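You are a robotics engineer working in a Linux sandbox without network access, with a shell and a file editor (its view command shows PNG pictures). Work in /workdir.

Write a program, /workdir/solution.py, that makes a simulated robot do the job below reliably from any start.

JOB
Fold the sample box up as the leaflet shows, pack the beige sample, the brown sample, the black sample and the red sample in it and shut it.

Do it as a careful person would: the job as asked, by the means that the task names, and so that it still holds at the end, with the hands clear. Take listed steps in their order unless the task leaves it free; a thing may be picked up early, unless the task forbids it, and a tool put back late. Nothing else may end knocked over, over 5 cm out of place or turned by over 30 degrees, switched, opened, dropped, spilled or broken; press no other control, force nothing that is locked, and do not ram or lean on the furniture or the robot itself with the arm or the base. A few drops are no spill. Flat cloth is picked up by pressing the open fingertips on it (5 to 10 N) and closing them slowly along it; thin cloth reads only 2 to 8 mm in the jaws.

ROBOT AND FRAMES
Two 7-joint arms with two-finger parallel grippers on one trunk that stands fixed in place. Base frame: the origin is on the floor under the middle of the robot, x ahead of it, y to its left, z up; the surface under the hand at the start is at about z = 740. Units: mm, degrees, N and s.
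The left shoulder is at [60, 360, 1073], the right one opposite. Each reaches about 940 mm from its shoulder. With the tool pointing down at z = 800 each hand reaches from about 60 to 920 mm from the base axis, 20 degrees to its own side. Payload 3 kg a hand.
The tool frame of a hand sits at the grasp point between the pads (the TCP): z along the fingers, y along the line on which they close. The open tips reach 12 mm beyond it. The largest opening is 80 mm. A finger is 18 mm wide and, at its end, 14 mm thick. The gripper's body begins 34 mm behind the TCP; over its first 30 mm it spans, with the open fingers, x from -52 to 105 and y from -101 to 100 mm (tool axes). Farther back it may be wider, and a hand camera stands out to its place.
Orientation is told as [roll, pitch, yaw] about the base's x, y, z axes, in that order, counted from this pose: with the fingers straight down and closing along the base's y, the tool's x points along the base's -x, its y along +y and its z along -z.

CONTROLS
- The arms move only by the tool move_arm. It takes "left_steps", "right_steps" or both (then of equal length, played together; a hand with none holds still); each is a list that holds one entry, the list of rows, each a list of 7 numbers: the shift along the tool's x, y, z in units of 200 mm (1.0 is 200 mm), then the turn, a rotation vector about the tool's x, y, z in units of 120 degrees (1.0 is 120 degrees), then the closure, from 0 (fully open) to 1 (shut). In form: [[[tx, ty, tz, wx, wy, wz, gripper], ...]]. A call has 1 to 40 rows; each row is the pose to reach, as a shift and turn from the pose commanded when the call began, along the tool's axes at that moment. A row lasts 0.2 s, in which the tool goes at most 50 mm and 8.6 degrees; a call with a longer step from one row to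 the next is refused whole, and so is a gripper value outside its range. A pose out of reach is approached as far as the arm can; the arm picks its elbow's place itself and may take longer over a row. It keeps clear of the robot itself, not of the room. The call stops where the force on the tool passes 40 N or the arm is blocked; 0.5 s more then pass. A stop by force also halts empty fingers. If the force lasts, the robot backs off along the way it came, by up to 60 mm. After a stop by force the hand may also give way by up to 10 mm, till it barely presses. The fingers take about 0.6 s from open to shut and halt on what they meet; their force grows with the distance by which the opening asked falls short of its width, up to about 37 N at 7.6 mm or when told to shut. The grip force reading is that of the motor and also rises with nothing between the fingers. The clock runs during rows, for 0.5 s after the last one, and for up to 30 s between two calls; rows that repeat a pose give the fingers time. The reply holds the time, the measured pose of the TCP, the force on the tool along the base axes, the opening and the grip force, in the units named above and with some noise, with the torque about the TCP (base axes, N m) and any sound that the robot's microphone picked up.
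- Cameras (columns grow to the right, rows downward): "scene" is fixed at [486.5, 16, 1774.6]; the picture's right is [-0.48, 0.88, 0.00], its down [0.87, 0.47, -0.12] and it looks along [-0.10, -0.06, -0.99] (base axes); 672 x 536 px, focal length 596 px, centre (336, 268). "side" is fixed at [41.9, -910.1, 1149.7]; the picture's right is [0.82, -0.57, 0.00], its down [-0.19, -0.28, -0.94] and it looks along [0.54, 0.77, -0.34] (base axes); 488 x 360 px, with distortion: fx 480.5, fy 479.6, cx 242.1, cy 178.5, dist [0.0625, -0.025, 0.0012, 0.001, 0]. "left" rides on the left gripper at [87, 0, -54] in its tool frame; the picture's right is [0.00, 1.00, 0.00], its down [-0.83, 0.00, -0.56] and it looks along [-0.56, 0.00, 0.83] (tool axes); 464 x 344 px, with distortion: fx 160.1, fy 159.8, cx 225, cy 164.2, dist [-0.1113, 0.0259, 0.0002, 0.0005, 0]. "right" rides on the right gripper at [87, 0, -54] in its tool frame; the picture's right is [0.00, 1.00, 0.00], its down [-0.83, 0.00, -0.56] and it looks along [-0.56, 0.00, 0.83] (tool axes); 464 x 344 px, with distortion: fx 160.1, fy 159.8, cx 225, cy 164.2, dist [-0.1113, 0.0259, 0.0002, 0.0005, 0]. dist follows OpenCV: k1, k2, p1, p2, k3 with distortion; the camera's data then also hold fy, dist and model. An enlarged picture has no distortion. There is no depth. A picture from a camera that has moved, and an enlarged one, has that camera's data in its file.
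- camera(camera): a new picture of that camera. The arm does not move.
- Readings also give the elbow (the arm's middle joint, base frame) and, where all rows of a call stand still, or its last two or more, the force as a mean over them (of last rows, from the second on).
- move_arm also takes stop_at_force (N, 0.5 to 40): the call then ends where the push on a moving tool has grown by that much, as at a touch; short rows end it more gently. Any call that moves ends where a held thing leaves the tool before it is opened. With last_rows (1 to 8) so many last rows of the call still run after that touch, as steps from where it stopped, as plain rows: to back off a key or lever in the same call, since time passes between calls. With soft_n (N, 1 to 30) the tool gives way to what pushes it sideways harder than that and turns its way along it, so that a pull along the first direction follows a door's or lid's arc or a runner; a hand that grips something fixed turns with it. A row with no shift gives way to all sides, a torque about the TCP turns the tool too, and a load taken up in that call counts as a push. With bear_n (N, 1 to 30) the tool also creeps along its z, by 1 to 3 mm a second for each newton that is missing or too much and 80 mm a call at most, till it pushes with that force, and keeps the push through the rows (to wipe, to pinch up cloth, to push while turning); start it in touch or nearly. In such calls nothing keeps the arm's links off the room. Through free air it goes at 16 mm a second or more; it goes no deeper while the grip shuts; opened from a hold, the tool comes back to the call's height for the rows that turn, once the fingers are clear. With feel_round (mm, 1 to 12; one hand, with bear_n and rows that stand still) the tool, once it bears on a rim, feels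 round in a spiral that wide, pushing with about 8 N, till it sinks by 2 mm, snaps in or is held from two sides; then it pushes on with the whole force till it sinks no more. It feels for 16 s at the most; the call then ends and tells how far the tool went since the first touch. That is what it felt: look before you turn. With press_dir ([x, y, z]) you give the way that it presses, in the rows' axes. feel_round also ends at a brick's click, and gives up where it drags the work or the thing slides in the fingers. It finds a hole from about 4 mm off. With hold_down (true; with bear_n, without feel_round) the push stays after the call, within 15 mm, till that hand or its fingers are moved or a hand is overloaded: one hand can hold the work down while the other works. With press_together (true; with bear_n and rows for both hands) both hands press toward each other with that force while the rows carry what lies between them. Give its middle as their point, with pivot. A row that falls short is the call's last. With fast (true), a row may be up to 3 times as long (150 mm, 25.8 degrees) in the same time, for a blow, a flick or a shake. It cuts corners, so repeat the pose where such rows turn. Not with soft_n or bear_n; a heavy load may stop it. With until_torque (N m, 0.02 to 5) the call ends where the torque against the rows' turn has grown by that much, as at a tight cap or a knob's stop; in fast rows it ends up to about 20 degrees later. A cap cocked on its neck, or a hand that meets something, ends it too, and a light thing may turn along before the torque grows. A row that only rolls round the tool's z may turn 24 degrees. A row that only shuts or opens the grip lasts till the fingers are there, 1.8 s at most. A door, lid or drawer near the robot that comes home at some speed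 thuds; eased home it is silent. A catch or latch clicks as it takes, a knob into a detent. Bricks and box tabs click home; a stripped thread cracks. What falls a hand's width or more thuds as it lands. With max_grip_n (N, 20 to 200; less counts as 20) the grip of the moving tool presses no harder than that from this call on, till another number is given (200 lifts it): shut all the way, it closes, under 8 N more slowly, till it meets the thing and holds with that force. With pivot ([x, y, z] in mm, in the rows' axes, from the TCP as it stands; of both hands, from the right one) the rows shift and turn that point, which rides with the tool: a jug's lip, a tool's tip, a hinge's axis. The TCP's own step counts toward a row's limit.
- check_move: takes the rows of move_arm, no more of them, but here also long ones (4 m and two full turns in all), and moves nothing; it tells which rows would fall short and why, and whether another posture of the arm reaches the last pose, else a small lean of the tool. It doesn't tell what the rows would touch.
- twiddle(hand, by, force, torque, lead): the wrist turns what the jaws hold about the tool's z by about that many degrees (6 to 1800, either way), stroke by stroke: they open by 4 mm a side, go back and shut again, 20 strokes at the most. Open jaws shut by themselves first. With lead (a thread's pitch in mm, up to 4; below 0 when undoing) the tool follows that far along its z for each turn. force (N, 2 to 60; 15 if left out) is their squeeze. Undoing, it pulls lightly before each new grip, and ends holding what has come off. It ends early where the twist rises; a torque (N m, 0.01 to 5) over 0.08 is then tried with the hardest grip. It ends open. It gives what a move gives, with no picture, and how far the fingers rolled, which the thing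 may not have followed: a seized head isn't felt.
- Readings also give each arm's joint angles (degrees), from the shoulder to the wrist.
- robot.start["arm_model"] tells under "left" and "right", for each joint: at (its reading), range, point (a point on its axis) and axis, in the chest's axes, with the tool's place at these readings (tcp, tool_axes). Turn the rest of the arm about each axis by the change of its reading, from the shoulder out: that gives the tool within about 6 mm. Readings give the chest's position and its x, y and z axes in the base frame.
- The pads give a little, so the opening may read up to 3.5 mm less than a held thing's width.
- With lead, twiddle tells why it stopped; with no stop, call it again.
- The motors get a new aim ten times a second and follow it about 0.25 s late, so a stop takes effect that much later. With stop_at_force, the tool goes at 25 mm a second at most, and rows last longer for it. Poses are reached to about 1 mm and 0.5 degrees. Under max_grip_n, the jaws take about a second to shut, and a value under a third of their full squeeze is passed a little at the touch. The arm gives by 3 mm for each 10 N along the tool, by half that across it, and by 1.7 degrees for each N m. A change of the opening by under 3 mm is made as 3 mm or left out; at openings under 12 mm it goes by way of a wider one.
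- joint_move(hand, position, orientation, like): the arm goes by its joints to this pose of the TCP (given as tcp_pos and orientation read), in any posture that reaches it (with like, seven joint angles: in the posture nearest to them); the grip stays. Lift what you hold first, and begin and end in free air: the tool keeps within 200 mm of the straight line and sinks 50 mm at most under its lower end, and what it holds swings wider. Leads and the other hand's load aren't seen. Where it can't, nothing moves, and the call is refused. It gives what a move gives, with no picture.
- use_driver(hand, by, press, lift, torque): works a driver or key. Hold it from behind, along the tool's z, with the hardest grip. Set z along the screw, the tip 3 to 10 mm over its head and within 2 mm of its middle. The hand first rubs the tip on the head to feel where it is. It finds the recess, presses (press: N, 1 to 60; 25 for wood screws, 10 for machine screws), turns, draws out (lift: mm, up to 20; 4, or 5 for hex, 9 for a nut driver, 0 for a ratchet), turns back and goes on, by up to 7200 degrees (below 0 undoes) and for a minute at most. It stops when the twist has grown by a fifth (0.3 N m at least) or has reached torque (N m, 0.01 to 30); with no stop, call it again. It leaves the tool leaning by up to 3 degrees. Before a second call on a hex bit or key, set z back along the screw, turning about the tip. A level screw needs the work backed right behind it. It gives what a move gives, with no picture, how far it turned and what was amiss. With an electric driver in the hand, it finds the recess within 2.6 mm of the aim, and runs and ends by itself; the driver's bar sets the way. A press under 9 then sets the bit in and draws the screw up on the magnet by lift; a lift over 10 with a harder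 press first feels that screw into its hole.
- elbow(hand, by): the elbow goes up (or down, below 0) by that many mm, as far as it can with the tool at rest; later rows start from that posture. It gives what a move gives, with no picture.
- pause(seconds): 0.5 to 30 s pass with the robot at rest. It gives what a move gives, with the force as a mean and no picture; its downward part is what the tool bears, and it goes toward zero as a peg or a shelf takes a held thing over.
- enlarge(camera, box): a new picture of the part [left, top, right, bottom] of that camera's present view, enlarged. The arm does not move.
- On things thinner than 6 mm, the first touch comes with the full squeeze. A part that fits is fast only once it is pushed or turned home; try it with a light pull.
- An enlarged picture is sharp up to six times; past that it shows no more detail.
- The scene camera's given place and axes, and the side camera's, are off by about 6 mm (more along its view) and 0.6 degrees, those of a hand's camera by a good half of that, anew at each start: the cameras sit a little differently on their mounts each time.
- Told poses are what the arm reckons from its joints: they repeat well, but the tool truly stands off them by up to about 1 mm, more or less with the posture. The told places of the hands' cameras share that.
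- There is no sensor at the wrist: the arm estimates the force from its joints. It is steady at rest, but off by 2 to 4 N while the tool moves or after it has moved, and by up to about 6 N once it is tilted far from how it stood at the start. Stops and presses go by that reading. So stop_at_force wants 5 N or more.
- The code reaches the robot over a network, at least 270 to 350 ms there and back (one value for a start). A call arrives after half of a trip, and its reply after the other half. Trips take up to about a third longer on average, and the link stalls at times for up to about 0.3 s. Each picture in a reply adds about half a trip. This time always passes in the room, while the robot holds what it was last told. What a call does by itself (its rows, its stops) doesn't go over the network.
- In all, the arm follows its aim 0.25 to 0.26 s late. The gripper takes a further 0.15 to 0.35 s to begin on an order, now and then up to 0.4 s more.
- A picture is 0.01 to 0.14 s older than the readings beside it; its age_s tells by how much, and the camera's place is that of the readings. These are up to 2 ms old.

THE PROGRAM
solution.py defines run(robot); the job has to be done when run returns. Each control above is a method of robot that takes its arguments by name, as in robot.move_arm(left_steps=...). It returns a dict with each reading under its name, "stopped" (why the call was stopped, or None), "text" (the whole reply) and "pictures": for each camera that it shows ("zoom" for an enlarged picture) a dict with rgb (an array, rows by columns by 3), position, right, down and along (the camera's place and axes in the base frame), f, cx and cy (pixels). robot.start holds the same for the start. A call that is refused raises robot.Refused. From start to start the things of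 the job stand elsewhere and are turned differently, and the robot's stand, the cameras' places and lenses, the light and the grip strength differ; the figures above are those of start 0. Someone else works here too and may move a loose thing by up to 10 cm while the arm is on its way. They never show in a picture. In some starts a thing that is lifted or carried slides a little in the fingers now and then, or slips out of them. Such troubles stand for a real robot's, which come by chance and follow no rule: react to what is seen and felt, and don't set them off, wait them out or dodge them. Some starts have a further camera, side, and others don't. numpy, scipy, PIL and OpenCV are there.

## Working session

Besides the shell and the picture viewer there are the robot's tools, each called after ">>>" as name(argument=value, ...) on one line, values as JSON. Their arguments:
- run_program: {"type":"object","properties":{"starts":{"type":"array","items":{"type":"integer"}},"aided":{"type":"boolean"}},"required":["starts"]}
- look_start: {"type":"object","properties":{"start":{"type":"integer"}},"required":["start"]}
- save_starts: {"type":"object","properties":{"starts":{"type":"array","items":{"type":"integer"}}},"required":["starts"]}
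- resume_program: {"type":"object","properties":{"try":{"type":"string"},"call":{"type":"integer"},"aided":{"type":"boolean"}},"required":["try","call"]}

Start 0 reads:
clock: 0.0
left_tcp_pos: [511.0, 136.6, 988.9]
left_orientation: [0.0, -0.1, 0.1]
left_ft_force: [0.0, 0.0, 0.0]
left_torque: [0.0, 0.0, 0.0]
left_gripper_width: 79.9
left_grip_force: 0.0
left_joint angles: [20.6, -1.5, 5.7, 133.4, 0.2, 48.0, 26.3]
left_elbow: [126.0, 325.9, 1391.1]
right_tcp_pos: [626.9, -299.4, 1035.1]
right_orientation: [0.0, 0.0, 0.0]
right_ft_force: [0.0, 0.0, 0.0]
right_torque: [0.0, 0.0, 0.0]
right_gripper_width: 79.9
right_grip_force: 0.1
right_joint angles: [5.0, 5.8, 1.1, 116.7, -0.1, 57.4, 6.2]
right_elbow: [174.0, -348.1, 1379.1]
chest position: [-0.1, 0.0, 1073.0]
chest axes: [[1.0, 0.0004, 0.0], [-0.0004, 1.0, 0.0], [0.0, 0.0, 1.0]]
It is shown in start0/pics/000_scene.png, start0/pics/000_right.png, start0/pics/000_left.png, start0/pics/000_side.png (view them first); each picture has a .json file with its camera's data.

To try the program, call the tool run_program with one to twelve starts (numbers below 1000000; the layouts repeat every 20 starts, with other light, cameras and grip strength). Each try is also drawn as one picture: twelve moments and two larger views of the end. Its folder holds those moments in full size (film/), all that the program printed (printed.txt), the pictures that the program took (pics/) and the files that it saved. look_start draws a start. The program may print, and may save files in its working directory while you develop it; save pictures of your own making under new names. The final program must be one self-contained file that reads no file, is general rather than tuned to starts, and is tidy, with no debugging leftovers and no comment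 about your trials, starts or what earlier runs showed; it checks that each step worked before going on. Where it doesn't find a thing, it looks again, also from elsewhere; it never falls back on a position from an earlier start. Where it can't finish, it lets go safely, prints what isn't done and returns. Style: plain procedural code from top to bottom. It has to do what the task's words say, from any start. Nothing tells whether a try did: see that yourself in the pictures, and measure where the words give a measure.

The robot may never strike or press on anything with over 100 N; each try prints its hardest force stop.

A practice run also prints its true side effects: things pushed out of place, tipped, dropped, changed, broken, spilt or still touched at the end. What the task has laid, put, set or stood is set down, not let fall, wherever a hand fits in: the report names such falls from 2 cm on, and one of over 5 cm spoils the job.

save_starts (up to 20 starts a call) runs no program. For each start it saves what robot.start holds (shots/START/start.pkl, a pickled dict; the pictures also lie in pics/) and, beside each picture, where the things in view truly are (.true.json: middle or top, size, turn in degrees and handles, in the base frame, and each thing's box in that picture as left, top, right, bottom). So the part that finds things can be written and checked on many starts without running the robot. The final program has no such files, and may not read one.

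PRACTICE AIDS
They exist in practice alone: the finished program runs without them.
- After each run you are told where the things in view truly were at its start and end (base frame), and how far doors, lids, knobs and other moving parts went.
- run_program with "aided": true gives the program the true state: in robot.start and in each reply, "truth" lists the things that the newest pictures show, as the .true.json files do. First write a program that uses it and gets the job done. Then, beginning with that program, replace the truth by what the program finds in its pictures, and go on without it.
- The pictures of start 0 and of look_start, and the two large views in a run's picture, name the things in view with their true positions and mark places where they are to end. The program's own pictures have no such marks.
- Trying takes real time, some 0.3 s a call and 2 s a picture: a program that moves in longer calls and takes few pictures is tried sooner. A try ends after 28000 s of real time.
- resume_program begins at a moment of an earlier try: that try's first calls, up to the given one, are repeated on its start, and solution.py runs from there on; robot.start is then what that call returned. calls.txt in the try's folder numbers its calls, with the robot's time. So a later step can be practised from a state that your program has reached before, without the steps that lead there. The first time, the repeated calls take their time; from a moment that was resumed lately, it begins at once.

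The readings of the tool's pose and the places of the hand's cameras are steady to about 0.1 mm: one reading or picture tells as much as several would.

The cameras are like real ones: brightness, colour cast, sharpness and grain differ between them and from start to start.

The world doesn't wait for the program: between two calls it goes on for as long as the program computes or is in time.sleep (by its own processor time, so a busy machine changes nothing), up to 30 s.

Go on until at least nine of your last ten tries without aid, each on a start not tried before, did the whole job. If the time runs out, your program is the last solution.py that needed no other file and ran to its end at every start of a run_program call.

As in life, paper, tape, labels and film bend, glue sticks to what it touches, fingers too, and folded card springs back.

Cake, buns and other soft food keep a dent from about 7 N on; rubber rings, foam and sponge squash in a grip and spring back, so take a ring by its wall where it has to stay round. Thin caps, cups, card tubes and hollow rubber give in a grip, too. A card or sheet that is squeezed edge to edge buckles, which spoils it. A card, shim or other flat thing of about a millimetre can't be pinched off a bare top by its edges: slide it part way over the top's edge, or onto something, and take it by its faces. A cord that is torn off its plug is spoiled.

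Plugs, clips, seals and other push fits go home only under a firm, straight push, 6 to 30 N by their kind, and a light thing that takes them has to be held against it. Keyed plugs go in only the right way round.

```bash
cd /workdir; ls -laR . | head -50; cat start0/pics/*.json; nproc; free -g; python3 -c "import sys; print(sys.version)"; pip list 2>/dev/null
```

```text
.:
total 16
drwxr-xr-x  4 agent agent 4096 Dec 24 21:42 .
drwxr-xr-x 22 root  root  4096 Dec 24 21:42 ..
drwxr-xr-x  2 agent agent 4096 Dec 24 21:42 pics
drwxr-xr-x  3 agent agent 4096 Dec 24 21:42 start0

./pics:
total 8
drwxr-xr-x 2 agent agent 4096 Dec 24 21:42 .
drwxr-xr-x 4 agent agent 4096 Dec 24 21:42 ..

./start0:
total 12
drwxr-xr-x 3 agent agent 4096 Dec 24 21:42 .
drwxr-xr-x 4 agent agent 4096 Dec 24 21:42 ..
drwxr-xr-x 2 agent agent 4096 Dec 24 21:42 pics

./start0/pics:
total 1276
drwxr-xr-x 2 agent agent   4096 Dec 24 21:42 .
drwxr-xr-x 3 agent agent   4096 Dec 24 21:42 ..
-rw-r--r-- 1 agent agent    272 Jan  1  1970 000_left.json
-rw-r--r-- 1 agent agent 232017 Jan  1  1970 000_left.png
-rw-r--r-- 1 agent agent    273 Jan  1  1970 000_right.json
-rw-r--r-- 1 agent agent 229409 Jan  1  1970 000_right.png
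-rw-r--r-- 1 agent agent    195 Jan  1  1970 000_scene.json
-rw-r--r-- 1 agent agent 542652 Jan  1  1970 000_scene.png
-rw-r--r-- 1 agent agent    272 Jan  1  1970 000_side.json
-rw-r--r-- 1 agent agent 267996 Jan  1  1970 000_side.png
{"position": [423.4, 137.2, 1042.8], "right": [-0.0019, 1.0, -0.0009], "down": [0.8262, 0.0021, 0.5633], "along": [0.5633, 0.0004, -0.8263], "f": 160.1, "cx": 225.0, "cy": 164.2, "fy": 159.8, "dist": [-0.1113, 0.0259, 0.0002, 0.0005, 0], "model": "radial", "age_s": 0.079}{"position": [541.3, -299.8, 1089.4], "right": [-0.0007, 1.0, -0.0002], "down": [0.8268, 0.0007, 0.5624], "along": [0.5624, 0.0002, -0.8268], "f": 160.1, "cx": 225.0, "cy": 164.2, "fy": 159.8, "dist": [-0.1113, 0.0259, 0.0002, 0.0005, 0], "model": "radial", "age_s": 0.094}{"position": [486.5, 16.0, 1774.6], "right": [-0.4757, 0.8796, 0.0], "down": [0.8736, 0.4724, -0.1169], "along": [-0.1028, -0.0556, -0.9931], "f": 596.3, "cx": 336.0, "cy": 268.0, "age_s": 0.071}{"position": [41.9, -910.1, 1149.7], "right": [0.8195, -0.5731, 0.0], "down": [-0.1944, -0.2779, -0.9407], "along": [0.5391, 0.7709, -0.3391], "f": 480.5, "cx": 242.1, "cy": 178.5, "fy": 479.6, "dist": [0.0625, -0.025, 0.0012, 0.001, 0], "model": "radial", "age_s": 0.103}2
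               total        used        free      shared  buff/cache   available
Mem:               3           0           3           0           0           3
Swap:              0           0           0
3.13.15 (main, Aug  5 2026, 12:25:43) [GCC 15.3.0]
```

View /workdir/start0/pics/000_scene.png

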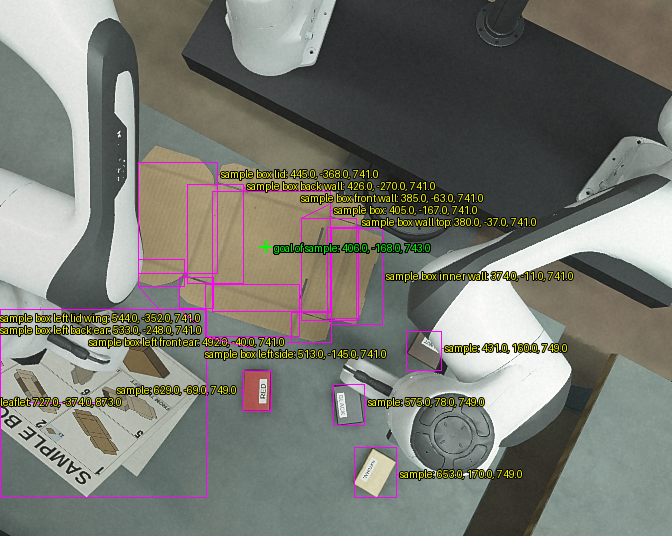

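View /workdir/start0/pics/000_right.png

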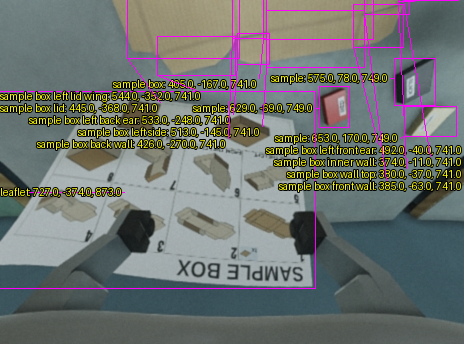

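View /workdir/start0/pics/000_left.png

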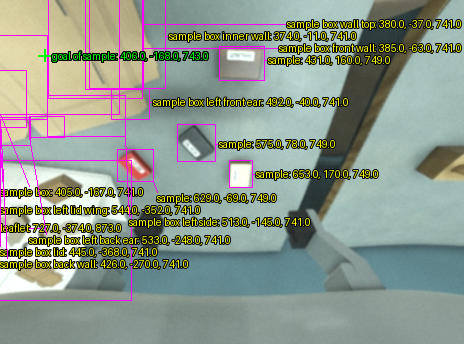

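View /workdir/start0/pics/000_side.png

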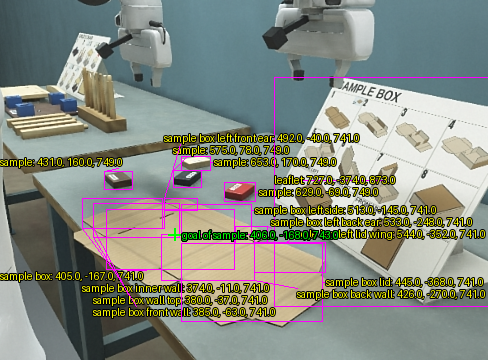

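>>> save_starts(starts=[0,1,2,3,4,5,6,7,8,9,10,11,12,13,14,15,16,17,18,19])

```text
shots/0: start.pkl, pics/000_scene.true.json, pics/000_right.true.json, pics/000_left.true.json, pics/000_side.true.json
shots/1: start.pkl, pics/000_scene.true.json, pics/000_right.true.json, pics/000_left.true.json, pics/000_side.true.json
shots/2: start.pkl, pics/000_scene.true.json, pics/000_right.true.json, pics/000_left.true.json, pics/000_side.true.json
shots/3: start.pkl, pics/000_scene.true.json, pics/000_right.true.json, pics/000_left.true.json, pics/000_side.true.json
shots/4: start.pkl, pics/000_scene.true.json, pics/000_right.true.json, pics/000_left.true.json, pics/000_side.true.json
shots/5: start.pkl, pics/000_scene.true.json, pics/000_right.true.json, pics/000_left.true.json, pics/000_side.true.json
shots/6: start.pkl, pics/000_scene.true.json, pics/000_right.true.json, pics/000_left.true.json, pics/000_side.true.json
shots/7: start.pkl, pics/000_scene.true.json, pics/000_right.true.json, pics/000_left.true.json, pics/000_side.true.json
shots/8: start.pkl, pics/000_scene.true.json, pics/000_right.true.json, pics/000_left.true.json, pics/000_side.true.json
shots/9: start.pkl, pics/000_scene.true.json, pics/000_right.true.json, pics/000_left.true.json, pics/000_side.true.json
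shots/10: start.pkl, pics/000_scene.true.json, pics/000_right.true.json, pics/000_left.true.json, pics/000_side.true.json
shots/11: start.pkl, pics/000_scene.true.json, pics/000_right.true.json, pics/000_left.true.json, pics/000_side.true.json
shots/12: start.pkl, pics/000_scene.true.json, pics/000_right.true.json, pics/000_left.true.json, pics/000_side.true.json
shots/13: start.pkl, pics/000_scene.true.json, pics/000_right.true.json, pics/000_left.true.json, pics/000_side.true.json
shots/14: start.pkl, pics/000_scene.true.json, pics/000_right.true.json, pics/000_left.true.json, pics/000_side.true.json
shots/15: start.pkl, pics/000_scene.true.json, pics/000_right.true.json, pics/000_left.true.json, pics/000_side.true.json
shots/16: start.pkl, pics/000_scene.true.json, pics/000_right.true.json, pics/000_left.true.json, pics/000_side.true.json
shots/17: start.pkl, pics/000_scene.true.json, pics/000_right.true.json, pics/000_left.true.json, pics/000_side.true.json
shots/18: start.pkl, pics/000_scene.true.json, pics/000_right.true.json, pics/000_left.true.json, pics/000_side.true.json
shots/19: start.pkl, pics/000_scene.true.json, pics/000_right.true.json, pics/000_left.true.json, pics/000_side.true.json
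```

```bash
cd /workdir; ls -R shots/0; cat shots/0/pics/000_scene.true.json; echo; python3 -c "
import pickle
d=pickle.load(open('shots/0/start.pkl','rb'))
for k,v in d.items():
    if k=='pictures':
        for c,p in v.items(): print(c,{a:(b.shape if hasattr(b,'shape') else b) for a,b in p.items()})
    else: print(k,':',v)
"; python3 -c "
import numpy, scipy, cv2, PIL; print(numpy.__version__, scipy.__version__, cv2.__version__, PIL.__version__)
import importlib
for m in ['matplotlib','mujoco','skimage','sklearn','torch']:
    try: importlib.import_module(m); print(m,'ok')
    except Exception as e: print(m,'no')
"
```

```text
shots/0:
pics
start.pkl

shots/0/pics:
000_left.json
000_left.png
000_left.true.json
000_right.json
000_right.png
000_right.true.json
000_scene.json
000_scene.png
000_scene.true.json
000_side.json
000_side.png
000_side.true.json
{"time_s": 0.0, "things": [{"name": "sample box", "centre": [405.0, -167.0, 741.0], "size": [173.0, 163.0, 3.0], "yaw": -169.0, "tilt": 0, "foot_top_z": [740.0, 743.0], "box": [212, 191, 330, 311]}, {"name": "sample", "centre": [653.0, 170.0, 749.0], "size": [66.0, 45.0, 18.0], "yaw": -1.0, "tilt": 0, "foot_top_z": [740.0, 758.0], "box": [354, 447, 396, 497]}, {"name": "sample box inside", "top": [406.0, -168.0, 743.0], "size": [146.0, 126.0], "yaw": -169.0}, {"name": "sample", "centre": [431.0, 160.0, 749.0], "size": [66.0, 45.0, 18.0], "yaw": -92.0, "tilt": 0, "foot_top_z": [740.0, 758.0], "box": [406, 331, 441, 370]}, {"name": "sample", "centre": [575.0, 78.0, 749.0], "size": [66.0, 45.0, 18.0], "yaw": 35.0, "tilt": 0, "foot_top_z": [740.0, 758.0], "box": [333, 384, 364, 425]}, {"name": "sample", "centre": [629.0, -69.0, 749.0], "size": [66.0, 45.0, 18.0], "yaw": -152.0, "tilt": 0, "foot_top_z": [740.0, 758.0], "box":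 [243, 371, 271, 411]}, {"name": "leaflet", "centre": [727.0, -374.0, 873.0], "size": [420.0, 193.0, 265.0], "yaw": -98.0, "tilt": 0, "foot_top_z": [740.0, 1005.0], "box": [0, 309, 206, 497]}, {"name": "sample box left front ear", "centre": [492.0, -40.0, 741.0], "handles": [[479.0, -19.0, 741.0]], "moves": "turns", "axis": [0.98, 0.19, 0.0], "pivot": [499.0, -68.0, 741.0], "now": -0.0, "shut_open": [90.0, 0.0], "box": [291, 312, 331, 342]}, {"name": "sample box left lid wing", "centre": [544.0, -352.0, 741.0], "handles": [[559.0, -360.0, 741.0]], "moves": "turns", "axis": [0.19, -0.98, 0.0], "pivot": [526.0, -352.0, 741.0], "now": 0.0, "shut_open": [90.0, 0.0], "box": [138, 259, 184, 286]}, {"name": "sample box left back ear", "centre": [533.0, -248.0, 741.0], "handles": [[528.0, -270.0, 741.0]], "moves": "turns", "axis": [-0.98, -0.19, 0.0], "pivot": [529.0, -222.0, 741.0], "now": 0.0, "shut_open": [90.0, 0.0], "box": [179, 277, 213, 308]}, {"name": "sample box inner wall", "centre": [374.0, -11.0, 741.0], "handles": [[372.0, 4.0, 741.0]], "moves": "turns", "axis": [0.98, 0.19, 0.0], "pivot": [379.0, -34.0, 741.0], "now": 0.0, "shut_open": [90.0, 0.0], "box": [331, 228, 382, 324]}, {"name": "sample box wall top", "centre": [380.0, -37.0, 741.0], "moves": "turns", "axis": [0.98, 0.19, 0.0], "pivot": [380.0, -41.0, 741.0], "now": -0.0, "shut_open": [90.0, 0.0], "box": [327, 227, 358, 318]}, {"name": "sample box front wall", "centre": [385.0, -63.0, 741.0], "moves": "turns", "axis": [0.98, 0.19, 0.0], "pivot": [389.0, -87.0, 741.0], "now": -0.0, "shut_open": [90.0, 0.0], "box": [301, 218, 356, 320]}, {"name": "sample box left side", "centre": [513.0, -145.0, 741.0], "moves": "turns", "axis": [0.19, -0.98, 0.0], "pivot": [490.0, -150.0, 741.0], "now": 0.0, "shut_open": [90.0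, 0.0], "box": [205, 284, 299, 336]}, {"name": "sample box lid", "centre": [445.0, -368.0, 741.0], "moves": "turns", "axis": [-0.98, -0.19, 0.0], "pivot": [430.0, -293.0, 741.0], "now": 0.0, "shut_open": [90.0, 0.0], "box": [138, 162, 217, 273]}, {"name": "sample box back wall", "centre": [426.0, -270.0, 741.0], "moves": "turns", "axis": [-0.98, -0.19, 0.0], "pivot": [421.0, -247.0, 741.0], "now": -0.0, "shut_open": [90.0, 0.0], "box": [187, 184, 243, 283]}]}
stopped : None
text : clock: 0.0
left_tcp_pos: [511.0, 136.6, 988.9]
left_orientation: [0.0, -0.1, 0.1]
left_ft_force: [0.0, 0.0, 0.0]
left_torque: [0.0, 0.0, 0.0]
left_gripper_width: 79.9
left_grip_force: 0.0
left_joint angles: [20.6, -1.5, 5.7, 133.4, 0.2, 48.0, 26.3]
left_elbow: [126.0, 325.9, 1391.1]
right_tcp_pos: [626.9, -299.4, 1035.1]
right_orientation: [0.0, 0.0, 0.0]
right_ft_force: [0.0, 0.0, 0.0]
right_torque: [0.0, 0.0, 0.0]
right_gripper_width: 79.9
right_grip_force: 0.1
right_joint angles: [5.0, 5.8, 1.1, 116.7, -0.1, 57.4, 6.2]
right_elbow: [174.0, -348.1, 1379.1]
chest position: [-0.1, 0.0, 1073.0]
chest axes: [[1.0, 0.0004, 0.0], [-0.0004, 1.0, 0.0], [0.0, 0.0, 1.0]]
clock : 0.0
left_tcp_pos : [511.0, 136.6, 988.9]
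left_orientation : [0.0, -0.1, 0.1]
left_ft_force : [0.0, 0.0, 0.0]
left_torque : [0.0, 0.0, 0.0]
left_gripper_width : 79.9
left_grip_force : 0.0
left_joint angles : [20.6, -1.5, 5.7, 133.4, 0.2, 48.0, 26.3]
left_elbow : [126.0, 325.9, 1391.1]
right_tcp_pos : [626.9, -299.4, 1035.1]
right_orientation : [0.0, 0.0, 0.0]
right_ft_force : [0.0, 0.0, 0.0]
right_torque : [0.0, 0.0, 0.0]
right_gripper_width : 79.9
right_grip_force : 0.1
right_joint angles : [5.0, 5.8, 1.1, 116.7, -0.1, 57.4, 6.2]
right_elbow : [174.0, -348.1, 1379.1]
chest position : [-0.1, 0.0, 1073.0]
chest axes : [[1.0, 0.0004, 0.0], [-0.0004, 1.0, 0.0], [0.0, 0.0, 1.0]]
scene {'position': (3,), 'right': (3,), 'down': (3,), 'along': (3,), 'f': 596.3, 'cx': 336.0, 'cy': 268.0, 'age_s': 0.071, 'rgb': (536, 672, 3)}
right {'position': (3,), 'right': (3,), 'down': (3,), 'along': (3,), 'f': 160.1, 'cx': 225.0, 'cy': 164.2, 'fy': 159.8, 'dist': (5,), 'model': 'radial', 'age_s': 0.094, 'rgb': (344, 464, 3)}
left {'position': (3,), 'right': (3,), 'down': (3,), 'along': (3,), 'f': 160.1, 'cx': 225.0, 'cy': 164.2, 'fy': 159.8, 'dist': (5,), 'model': 'radial', 'age_s': 0.079, 'rgb': (344, 464, 3)}
side {'position': (3,), 'right': (3,), 'down': (3,), 'along': (3,), 'f': 480.5, 'cx': 242.1, 'cy': 178.5, 'fy': 479.6, 'dist': (5,), 'model': 'radial', 'age_s': 0.103, 'rgb': (360, 488, 3)}
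arm_model : {'left': {'at': [20.62, -1.53, 5.74, 133.45, 0.21, 48.0, 26.33], 'range': [[-164.0, 164.0], [-99.0, 99.0], [-164.0, 164.0], [6.0, 174.0], [-164.0, 164.0], [-33.0, 179.0], [-209.0, 119.0]], 'point': [[60.0, 360.0, 0.0], [60.0, 360.0, 0.0], [52.1, 363.0, 315.9], [126.0, 326.3, 318.1], [431.6, 175.5, 122.9], [431.6, 175.5, 122.9], [510.7, 136.5, 16.0]], 'axis': [[0.0, 0.0, -1.0], [0.3522, 0.9359, 0.0], [0.025, -0.0094, -0.9996], [0.444, 0.896, 0.0027], [-0.6675, 0.3288, 0.6681], [0.4418, 0.8971, -0.0001], [-0.0012, 0.0007, 1.0]], 'slides': [False, False, False, False, False, False, False], 'tcp': [510.8, 136.5, -84.0], 'tool_axes': [[-1.0, -0.0019, -0.0012], [-0.0019, 1.0, -0.0007], [0.0012, -0.0007, -1.0]]}, 'right': {'at': [5.02, 5.81, 1.1, 116.74, -0.14, 57.43, 6.16], 'range': [[-164.0, 164.0], [-99.0, 99.0], [-164.0, 164.0], [6.0, 174.0], [-164.0, 164.0], [-33.0, 179.0], [-209.0, 119.0]], 'point': [[60.0, -360.0, 0.0], [60.0, -360.0, 0.0], [91.9, -357.2, 314.4], [173.5, -348.4, 306.0], [539.4, -309.0, 169.0], [539.4, -309.0, 169.0], [627.0, -299.5, 62.0]], 'axis': [[0.0, 0.0, 1.0], [-0.0875, 0.9962, 0.0], [0.1009, 0.0089, 0.9949], [-0.1064, 0.9943, 0.0019], [0.838, 0.0908, -0.5381], [-0.1077, 0.9942, -0.0001], [0.0004, 0.0, -1.0]], 'slides': [False, False, False, False, False, False, False], 'tcp': [627.0, -299.5, -38.0], 'tool_axes': [[-1.0, -0.0005, -0.0004], [-0.0005, 1.0, 0.0], [0.0004, 0.0, -1.0]]}}
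2.3.5 1.16.1 4.12.0 12.3.0
matplotlib no
mujoco ok
skimage no
sklearn no
torch no
```

View /workdir/shots/0/pics/000_scene.png

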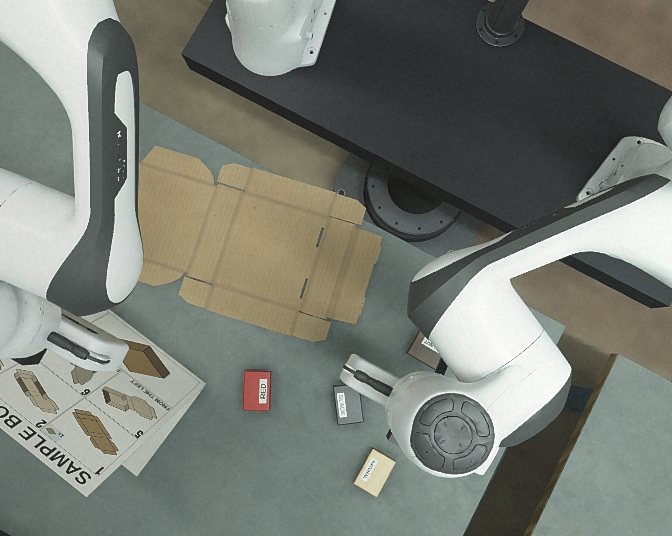

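```bash
cd /workdir; cat > /tmp/mont.py <<'E'
import sys, json, numpy as np
from PIL import Image, ImageDraw
ims=[Image.open(f'shots/{i}/pics/000_scene.png').convert('RGB') for i in range(20)]
print([im.size for im in ims])
for part in range(2):
    W,H=480,384
    M=Image.new('RGB',(W*4,H*3))
    for k in range(10):
        i=part*10+k
        im=ims[i].resize((W,H)); ImageDraw.Draw(im).text((5,5),str(i),fill='red')
        M.paste(im,((k%4)*W,(k//4)*H))
    M.save(f'/tmp/m{part}.png')
for i in range(20):
    t={}
    for c in ['scene','left','right','side']:
        try: J=json.load(open(f'shots/{i}/pics/000_{c}.true.json'))
        except: continue
        for th in J['things']:
            t[(th['name'],tuple(th.get('centre',th.get('top'))))]=th
    print(i)
    for (n,c),th in t.items():
        if 'size' in th: print('   ',n,c,th['size'],th['yaw'])
E
python3 /tmp/mont.py
```

```text
[(672, 536), (672, 536), (672, 536), (672, 536), (672, 536), (672, 536), (672, 536), (672, 536), (672, 536), (672, 536), (672, 536), (672, 536), (672, 536), (672, 536), (672, 536), (672, 536), (672, 536), (672, 536), (672, 536), (672, 536)]
0
    sample box (405.0, -167.0, 741.0) [173.0, 163.0, 3.0] -169.0
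    sample (653.0, 170.0, 749.0) [66.0, 45.0, 18.0] -1.0
    sample box inside (406.0, -168.0, 743.0) [146.0, 126.0] -169.0
    sample (431.0, 160.0, 749.0) [66.0, 45.0, 18.0] -92.0
    sample (575.0, 78.0, 749.0) [66.0, 45.0, 18.0] 35.0
    sample (629.0, -69.0, 749.0) [66.0, 45.0, 18.0] -152.0
    leaflet (727.0, -374.0, 873.0) [420.0, 193.0, 265.0] -98.0
1
    sample box (358.0, -285.0, 741.0) [173.0, 163.0, 3.0] -177.0
    sample (443.0, -17.0, 749.0) [66.0, 45.0, 18.0] -157.0
    sample box inside (359.0, -286.0, 743.0) [146.0, 126.0] -177.0
    sample (361.0, 87.0, 749.0) [66.0, 45.0, 18.0] -63.0
    sample (345.0, 220.0, 749.0) [66.0, 45.0, 18.0] 116.0
    sample (609.0, 140.0, 749.0) [66.0, 45.0, 18.0] 37.0
    leaflet (734.0, -181.0, 873.0) [420.0, 193.0, 265.0] -90.0
2
    sample box (542.0, -235.0, 741.0) [173.0, 163.0, 3.0] 179.0
    sample (728.0, 211.0, 749.0) [66.0, 45.0, 18.0] 142.0
    sample box inside (542.0, -236.0, 743.0) [146.0, 126.0] 179.0
    sample (499.0, 140.0, 749.0) [66.0, 45.0, 18.0] -111.0
    sample (535.0, 24.0, 749.0) [66.0, 45.0, 18.0] 73.0
    sample (801.0, 21.0, 749.0) [66.0, 45.0, 18.0] -41.0
3
    sample box (562.0, -94.0, 741.0) [173.0, 163.0, 3.0] -155.0
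    sample (462.0, 308.0, 749.0) [66.0, 45.0, 18.0] 89.0
    sample box inside (563.0, -96.0, 743.0) [146.0, 126.0] -155.0
    sample (385.0, 152.0, 749.0) [66.0, 45.0, 18.0] 142.0
    sample (603.0, 279.0, 749.0) [66.0, 45.0, 18.0] -78.0
    sample (502.0, 170.0, 749.0) [66.0, 45.0, 18.0] -165.0
    leaflet (858.0, -122.0, 873.0) [420.0, 193.0, 265.0] -77.0
4
    sample box (608.0, -133.0, 741.0) [173.0, 163.0, 3.0] -169.0
    sample (411.0, 203.0, 749.0) [66.0, 45.0, 18.0] -64.0
    sample box inside (608.0, -135.0, 743.0) [146.0, 126.0] -169.0
    sample (406.0, -32.0, 749.0) [66.0, 45.0, 18.0] 37.0
    sample (525.0, 257.0, 749.0) [66.0, 45.0, 18.0] 22.0
    sample (546.0, 141.0, 749.0) [66.0, 45.0, 18.0] 45.0
    leaflet (855.0, -166.0, 873.0) [420.0, 193.0, 265.0] -81.0
5
    sample box (388.0, -197.0, 741.0) [173.0, 163.0, 3.0] 174.0
    sample (542.0, 206.0, 749.0) [66.0, 45.0, 18.0] 38.0
    sample box inside (388.0, -199.0, 743.0) [146.0, 126.0] 174.0
    sample (336.0, 262.0, 749.0) [66.0, 45.0, 18.0] 175.0
    sample (448.0, 137.0, 749.0) [66.0, 45.0, 18.0] 74.0
    sample (356.0, 118.0, 749.0) [66.0, 45.0, 18.0] -160.0
    leaflet (706.0, -84.0, 873.0) [420.0, 193.0, 265.0] -83.0
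6
    sample box (465.0, -190.0, 741.0) [173.0, 163.0, 3.0] 167.0
    sample (649.0, 236.0, 749.0) [66.0, 45.0, 18.0] 5.0
    sample box inside (465.0, -192.0, 743.0) [146.0, 126.0] 167.0
    sample (547.0, 210.0, 749.0) [66.0, 45.0, 18.0] 87.0
    sample (480.0, 102.0, 749.0) [66.0, 45.0, 18.0] -43.0
    sample (355.0, 128.0, 749.0) [66.0, 45.0, 18.0] 2.0
7
    sample box (410.0, -145.0, 741.0) [173.0, 163.0, 3.0] 168.0
    sample (483.0, 99.0, 749.0) [66.0, 45.0, 18.0] -15.0
    sample box inside (410.0, -147.0, 743.0) [146.0, 126.0] 168.0
    sample (392.0, 235.0, 749.0) [66.0, 45.0, 18.0] -33.0
    sample (588.0, 62.0, 749.0) [66.0, 45.0, 18.0] -95.0
    sample (612.0, 271.0, 749.0) [66.0, 45.0, 18.0] -58.0
8
    sample box (550.0, -262.0, 741.0) [173.0, 163.0, 3.0] -162.0
    sample (358.0, 60.0, 749.0) [66.0, 45.0, 18.0] -27.0
    sample box inside (551.0, -264.0, 743.0) [146.0, 126.0] -162.0
    sample (400.0, 184.0, 749.0) [66.0, 45.0, 18.0] 35.0
    sample (514.0, 247.0, 749.0) [66.0, 45.0, 18.0] 149.0
    sample (602.0, 67.0, 749.0) [66.0, 45.0, 18.0] 66.0
    leaflet (805.0, -201.0, 873.0) [420.0, 193.0, 265.0] -85.0
9
    sample box (447.0, -175.0, 741.0) [173.0, 163.0, 3.0] 151.0
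    sample (339.0, 335.0, 749.0) [66.0, 45.0, 18.0] 143.0
    sample box inside (446.0, -176.0, 743.0) [146.0, 126.0] 151.0
    sample (494.0, 144.0, 749.0) [66.0, 45.0, 18.0] 112.0
    sample (498.0, 252.0, 749.0) [66.0, 45.0, 18.0] -22.0
    sample (353.0, 159.0, 749.0) [66.0, 45.0, 18.0] 95.0
    leaflet (791.0, -28.0, 873.0) [420.0, 193.0, 265.0] -100.0
10
    sample box (433.0, -218.0, 741.0) [173.0, 163.0, 3.0] 162.0
    sample (584.0, 112.0, 749.0) [66.0, 45.0, 18.0] -11.0
    sample box inside (432.0, -220.0, 743.0) [146.0, 126.0] 162.0
    sample (447.0, 320.0, 749.0) [66.0, 45.0, 18.0] -104.0
    sample (462.0, 149.0, 749.0) [66.0, 45.0, 18.0] -7.0
    sample (339.0, 40.0, 749.0) [66.0, 45.0, 18.0] -68.0
11
    sample box (454.0, -85.0, 741.0) [173.0, 163.0, 3.0] -178.0
    sample (551.0, 307.0, 749.0) [66.0, 45.0, 18.0] 173.0
    sample box inside (454.0, -87.0, 743.0) [146.0, 126.0] -178.0
    sample (514.0, 168.0, 749.0) [66.0, 45.0, 18.0] -95.0
    sample (594.0, 212.0, 749.0) [66.0, 45.0, 18.0] -107.0
    sample (687.0, 142.0, 749.0) [66.0, 45.0, 18.0] -83.0
    leaflet (809.0, -133.0, 873.0) [420.0, 193.0, 265.0] -83.0
12
    sample box (433.0, -136.0, 741.0) [173.0, 163.0, 3.0] -141.0
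    sample (347.0, 308.0, 749.0) [66.0, 45.0, 18.0] 61.0
    sample box inside (434.0, -137.0, 743.0) [146.0, 126.0] -141.0
    sample (435.0, 181.0, 749.0) [66.0, 45.0, 18.0] -97.0
    sample (547.0, 171.0, 749.0) [66.0, 45.0, 18.0] -8.0
    sample (347.0, 150.0, 749.0) [66.0, 45.0, 18.0] 15.0
    leaflet (855.0, -78.0, 873.0) [420.0, 193.0, 265.0] -76.0
13
    sample box (531.0, -254.0, 741.0) [173.0, 163.0, 3.0] -177.0
    sample (401.0, 0.0, 749.0) [66.0, 45.0, 18.0] 82.0
    sample box inside (532.0, -256.0, 743.0) [146.0, 126.0] -177.0
    sample (296.0, -169.0, 749.0) [66.0, 45.0, 18.0] -83.0
    sample (512.0, 185.0, 749.0) [66.0, 45.0, 18.0] 21.0
    sample (522.0, 97.0, 749.0) [66.0, 45.0, 18.0] 40.0
14
    sample box (477.0, -167.0, 741.0) [173.0, 163.0, 3.0] -172.0
    sample (431.0, 154.0, 749.0) [66.0, 45.0, 18.0] 164.0
    sample box inside (477.0, -169.0, 743.0) [146.0, 126.0] -172.0
    sample (498.0, 349.0, 749.0) [66.0, 45.0, 18.0] 42.0
    sample (571.0, 116.0, 749.0) [66.0, 45.0, 18.0] 178.0
    sample (577.0, 233.0, 749.0) [66.0, 45.0, 18.0] 134.0
15
    sample box (568.0, -189.0, 741.0) [173.0, 163.0, 3.0] 154.0
    sample (656.0, 59.0, 749.0) [66.0, 45.0, 18.0] 128.0
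    sample box inside (567.0, -191.0, 743.0) [146.0, 126.0] 154.0
    sample (576.0, 125.0, 749.0) [66.0, 45.0, 18.0] 91.0
    sample (699.0, 187.0, 749.0) [66.0, 45.0, 18.0] -36.0
    sample (754.0, 88.0, 749.0) [66.0, 45.0, 18.0] -10.0
16
    sample box (447.0, -182.0, 741.0) [173.0, 163.0, 3.0] 156.0
    sample (580.0, 124.0, 749.0) [66.0, 45.0, 18.0] -61.0
    sample box inside (446.0, -184.0, 743.0) [146.0, 126.0] 156.0
    sample (417.0, 94.0, 749.0) [66.0, 45.0, 18.0] 166.0
    sample (496.0, 151.0, 749.0) [66.0, 45.0, 18.0] 87.0
    sample (647.0, -9.0, 749.0) [66.0, 45.0, 18.0] -55.0
    leaflet (829.0, -237.0, 873.0) [420.0, 193.0, 265.0] -92.0
17
    sample box (467.0, -171.0, 741.0) [173.0, 163.0, 3.0] 159.0
    sample (358.0, 53.0, 749.0) [66.0, 45.0, 18.0] -139.0
    sample box inside (467.0, -173.0, 743.0) [146.0, 126.0] 159.0
    sample (510.0, 329.0, 749.0) [66.0, 45.0, 18.0] 1.0
    sample (441.0, 157.0, 749.0) [66.0, 45.0, 18.0] -22.0
    sample (583.0, 243.0, 749.0) [66.0, 45.0, 18.0] 85.0
18
    sample box (500.0, -123.0, 741.0) [173.0, 163.0, 3.0] 166.0
    sample (681.0, 218.0, 749.0) [66.0, 45.0, 18.0] 77.0
    sample box inside (500.0, -125.0, 743.0) [146.0, 126.0] 166.0
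    sample (537.0, 168.0, 749.0) [66.0, 45.0, 18.0] 127.0
    sample (688.0, 109.0, 749.0) [66.0, 45.0, 18.0] -169.0
    sample (444.0, 159.0, 749.0) [66.0, 45.0, 18.0] -108.0
19
    sample box (660.0, -255.0, 741.0) [173.0, 163.0, 3.0] 173.0
    sample (799.0, 26.0, 749.0) [66.0, 45.0, 18.0] 10.0
    sample box inside (660.0, -256.0, 743.0) [146.0, 126.0] 173.0
    sample (615.0, 87.0, 749.0) [66.0, 45.0, 18.0] -107.0
    sample (643.0, 247.0, 749.0) [66.0, 45.0, 18.0] -47.0
    sample (765.0, 253.0, 749.0) [66.0, 45.0, 18.0] -84.0
```

View /tmp/m0.png

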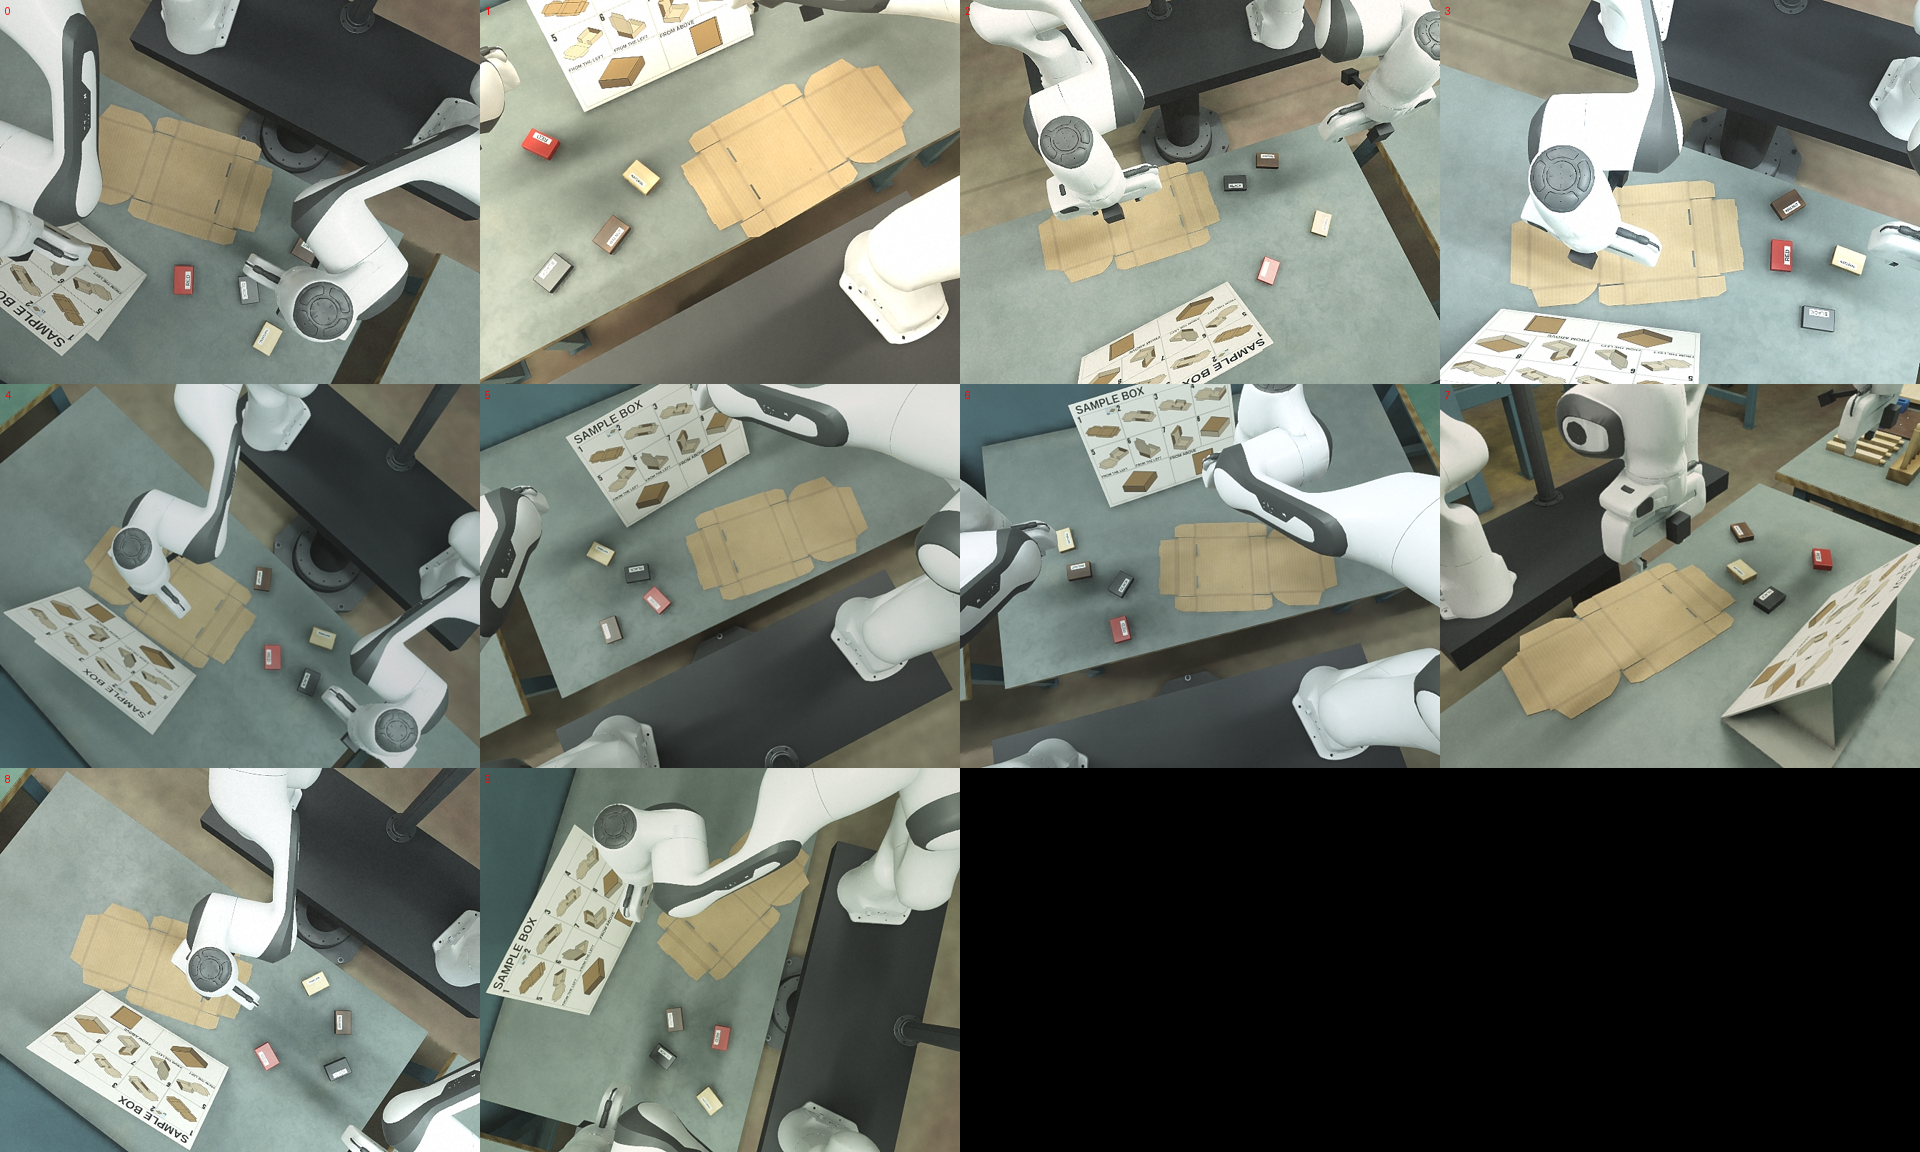

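View /tmp/m1.png

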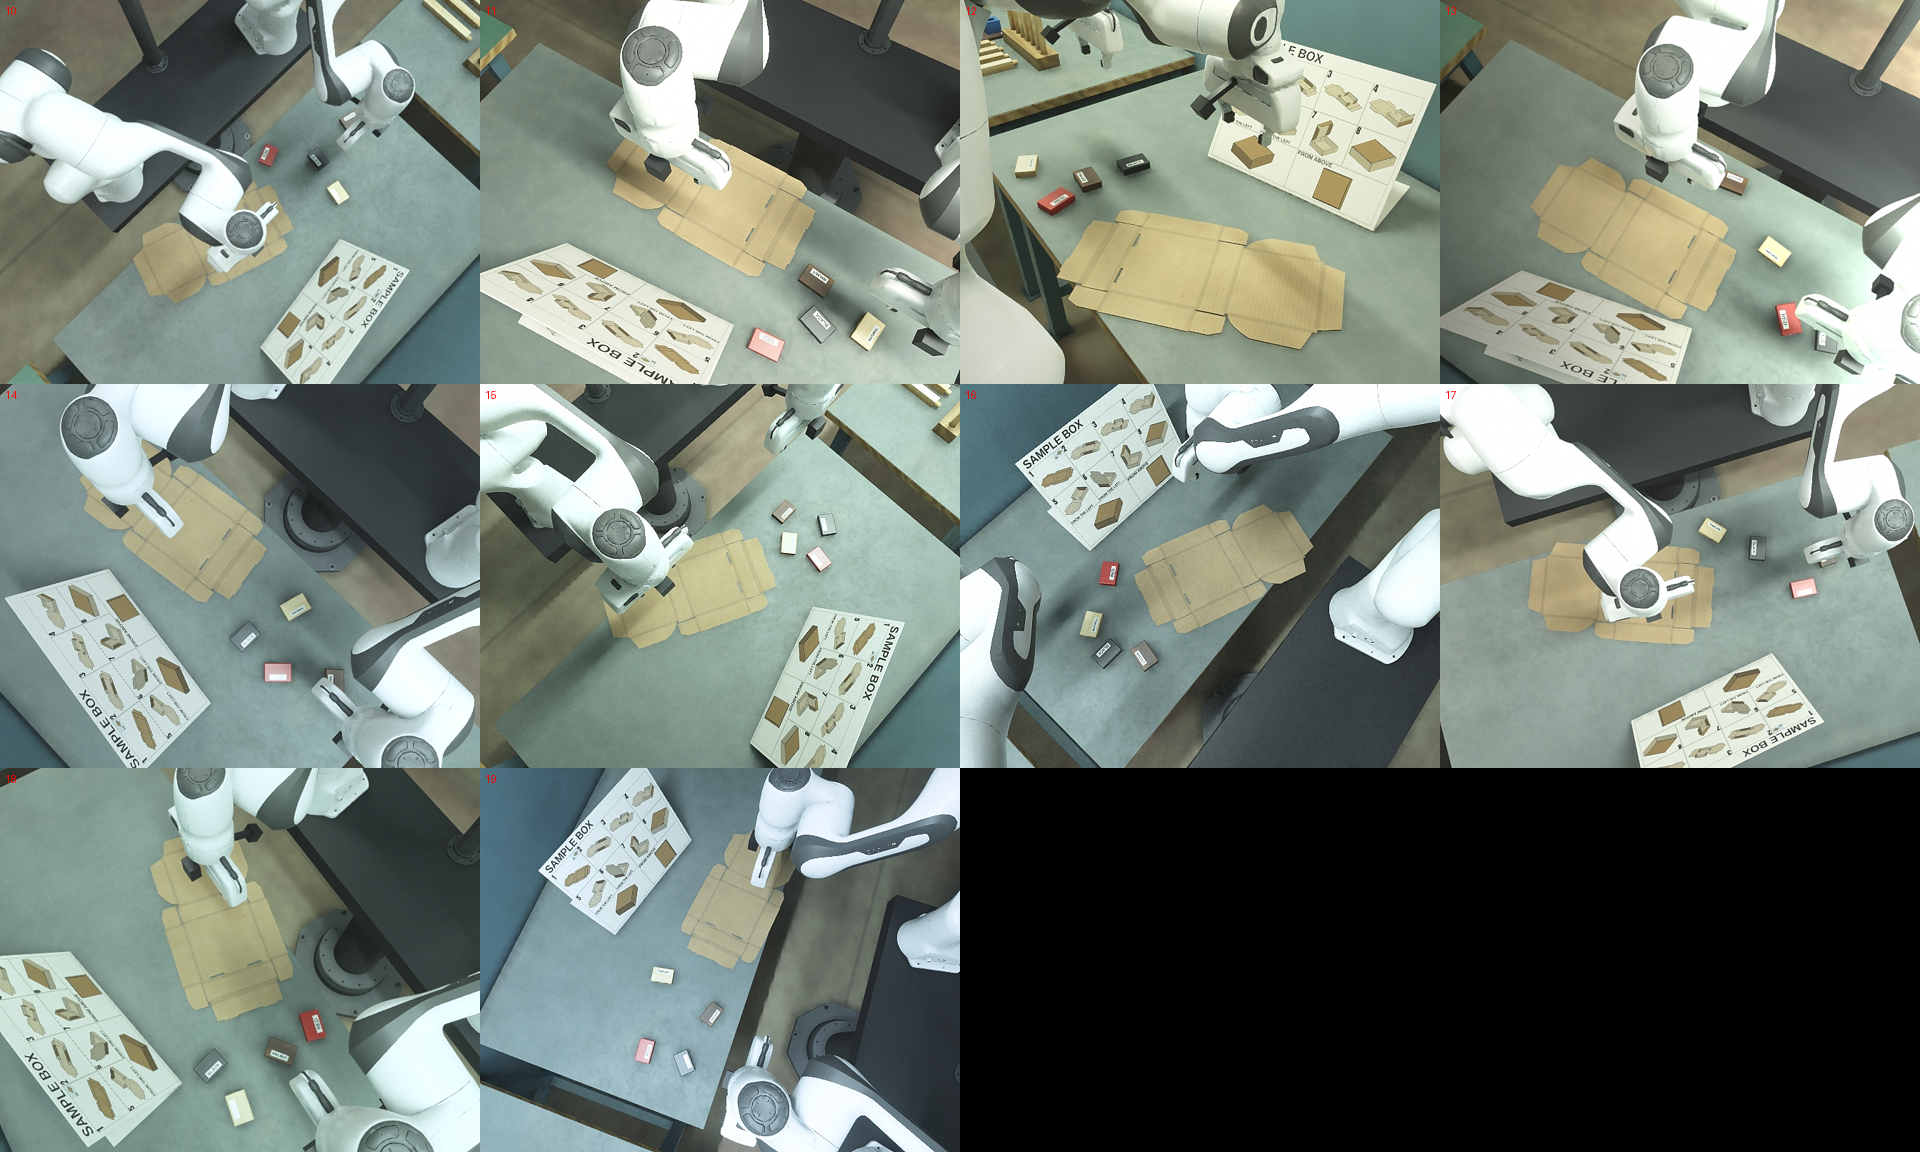

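```bash
cd /workdir; cat > solution.py <<'E'
import numpy as np
from PIL import Image
from scipy.spatial.transform import Rotation as Rot
def run(robot):
    def sv(r,n): 
        Image.fromarray(r['pictures']['zoom']['rgb']).save(n+'.png')
        print(n,{k:(v if k!='rgb' else v.shape) for k,v in r['pictures']['zoom'].items()})
    print(robot.start.get('truth'))
    r=robot.joint_move(hand='right',position=[400,-600,1100],orientation=[0,0,0]); print(r['text'])
    r=robot.joint_move(hand='left',position=[400,600,1100],orientation=[0,0,0]); print(r['text'])
    r=robot.camera(camera='scene'); Image.fromarray(r['pictures']['scene']['rgb']).save('scene.png')
    print(r.keys()); print(r.get('truth'))
    x0,y0=370,70
    sv(robot.enlarge(camera='scene',box=[330,50,672,330]),'all')
    for i,b in enumerate([[350,60,470,160],[440,70,560,170],[540,90,672,200],[340,130,460,230],[440,140,560,240],[530,160,660,260],[340,180,500,290],[470,200,630,320]]):
        sv(robot.enlarge(camera='scene',box=b),f'z{i}')
    sv(robot.enlarge(camera='scene',box=[120,270,560,500]),'blank')
E
```

```text
(no output)
```

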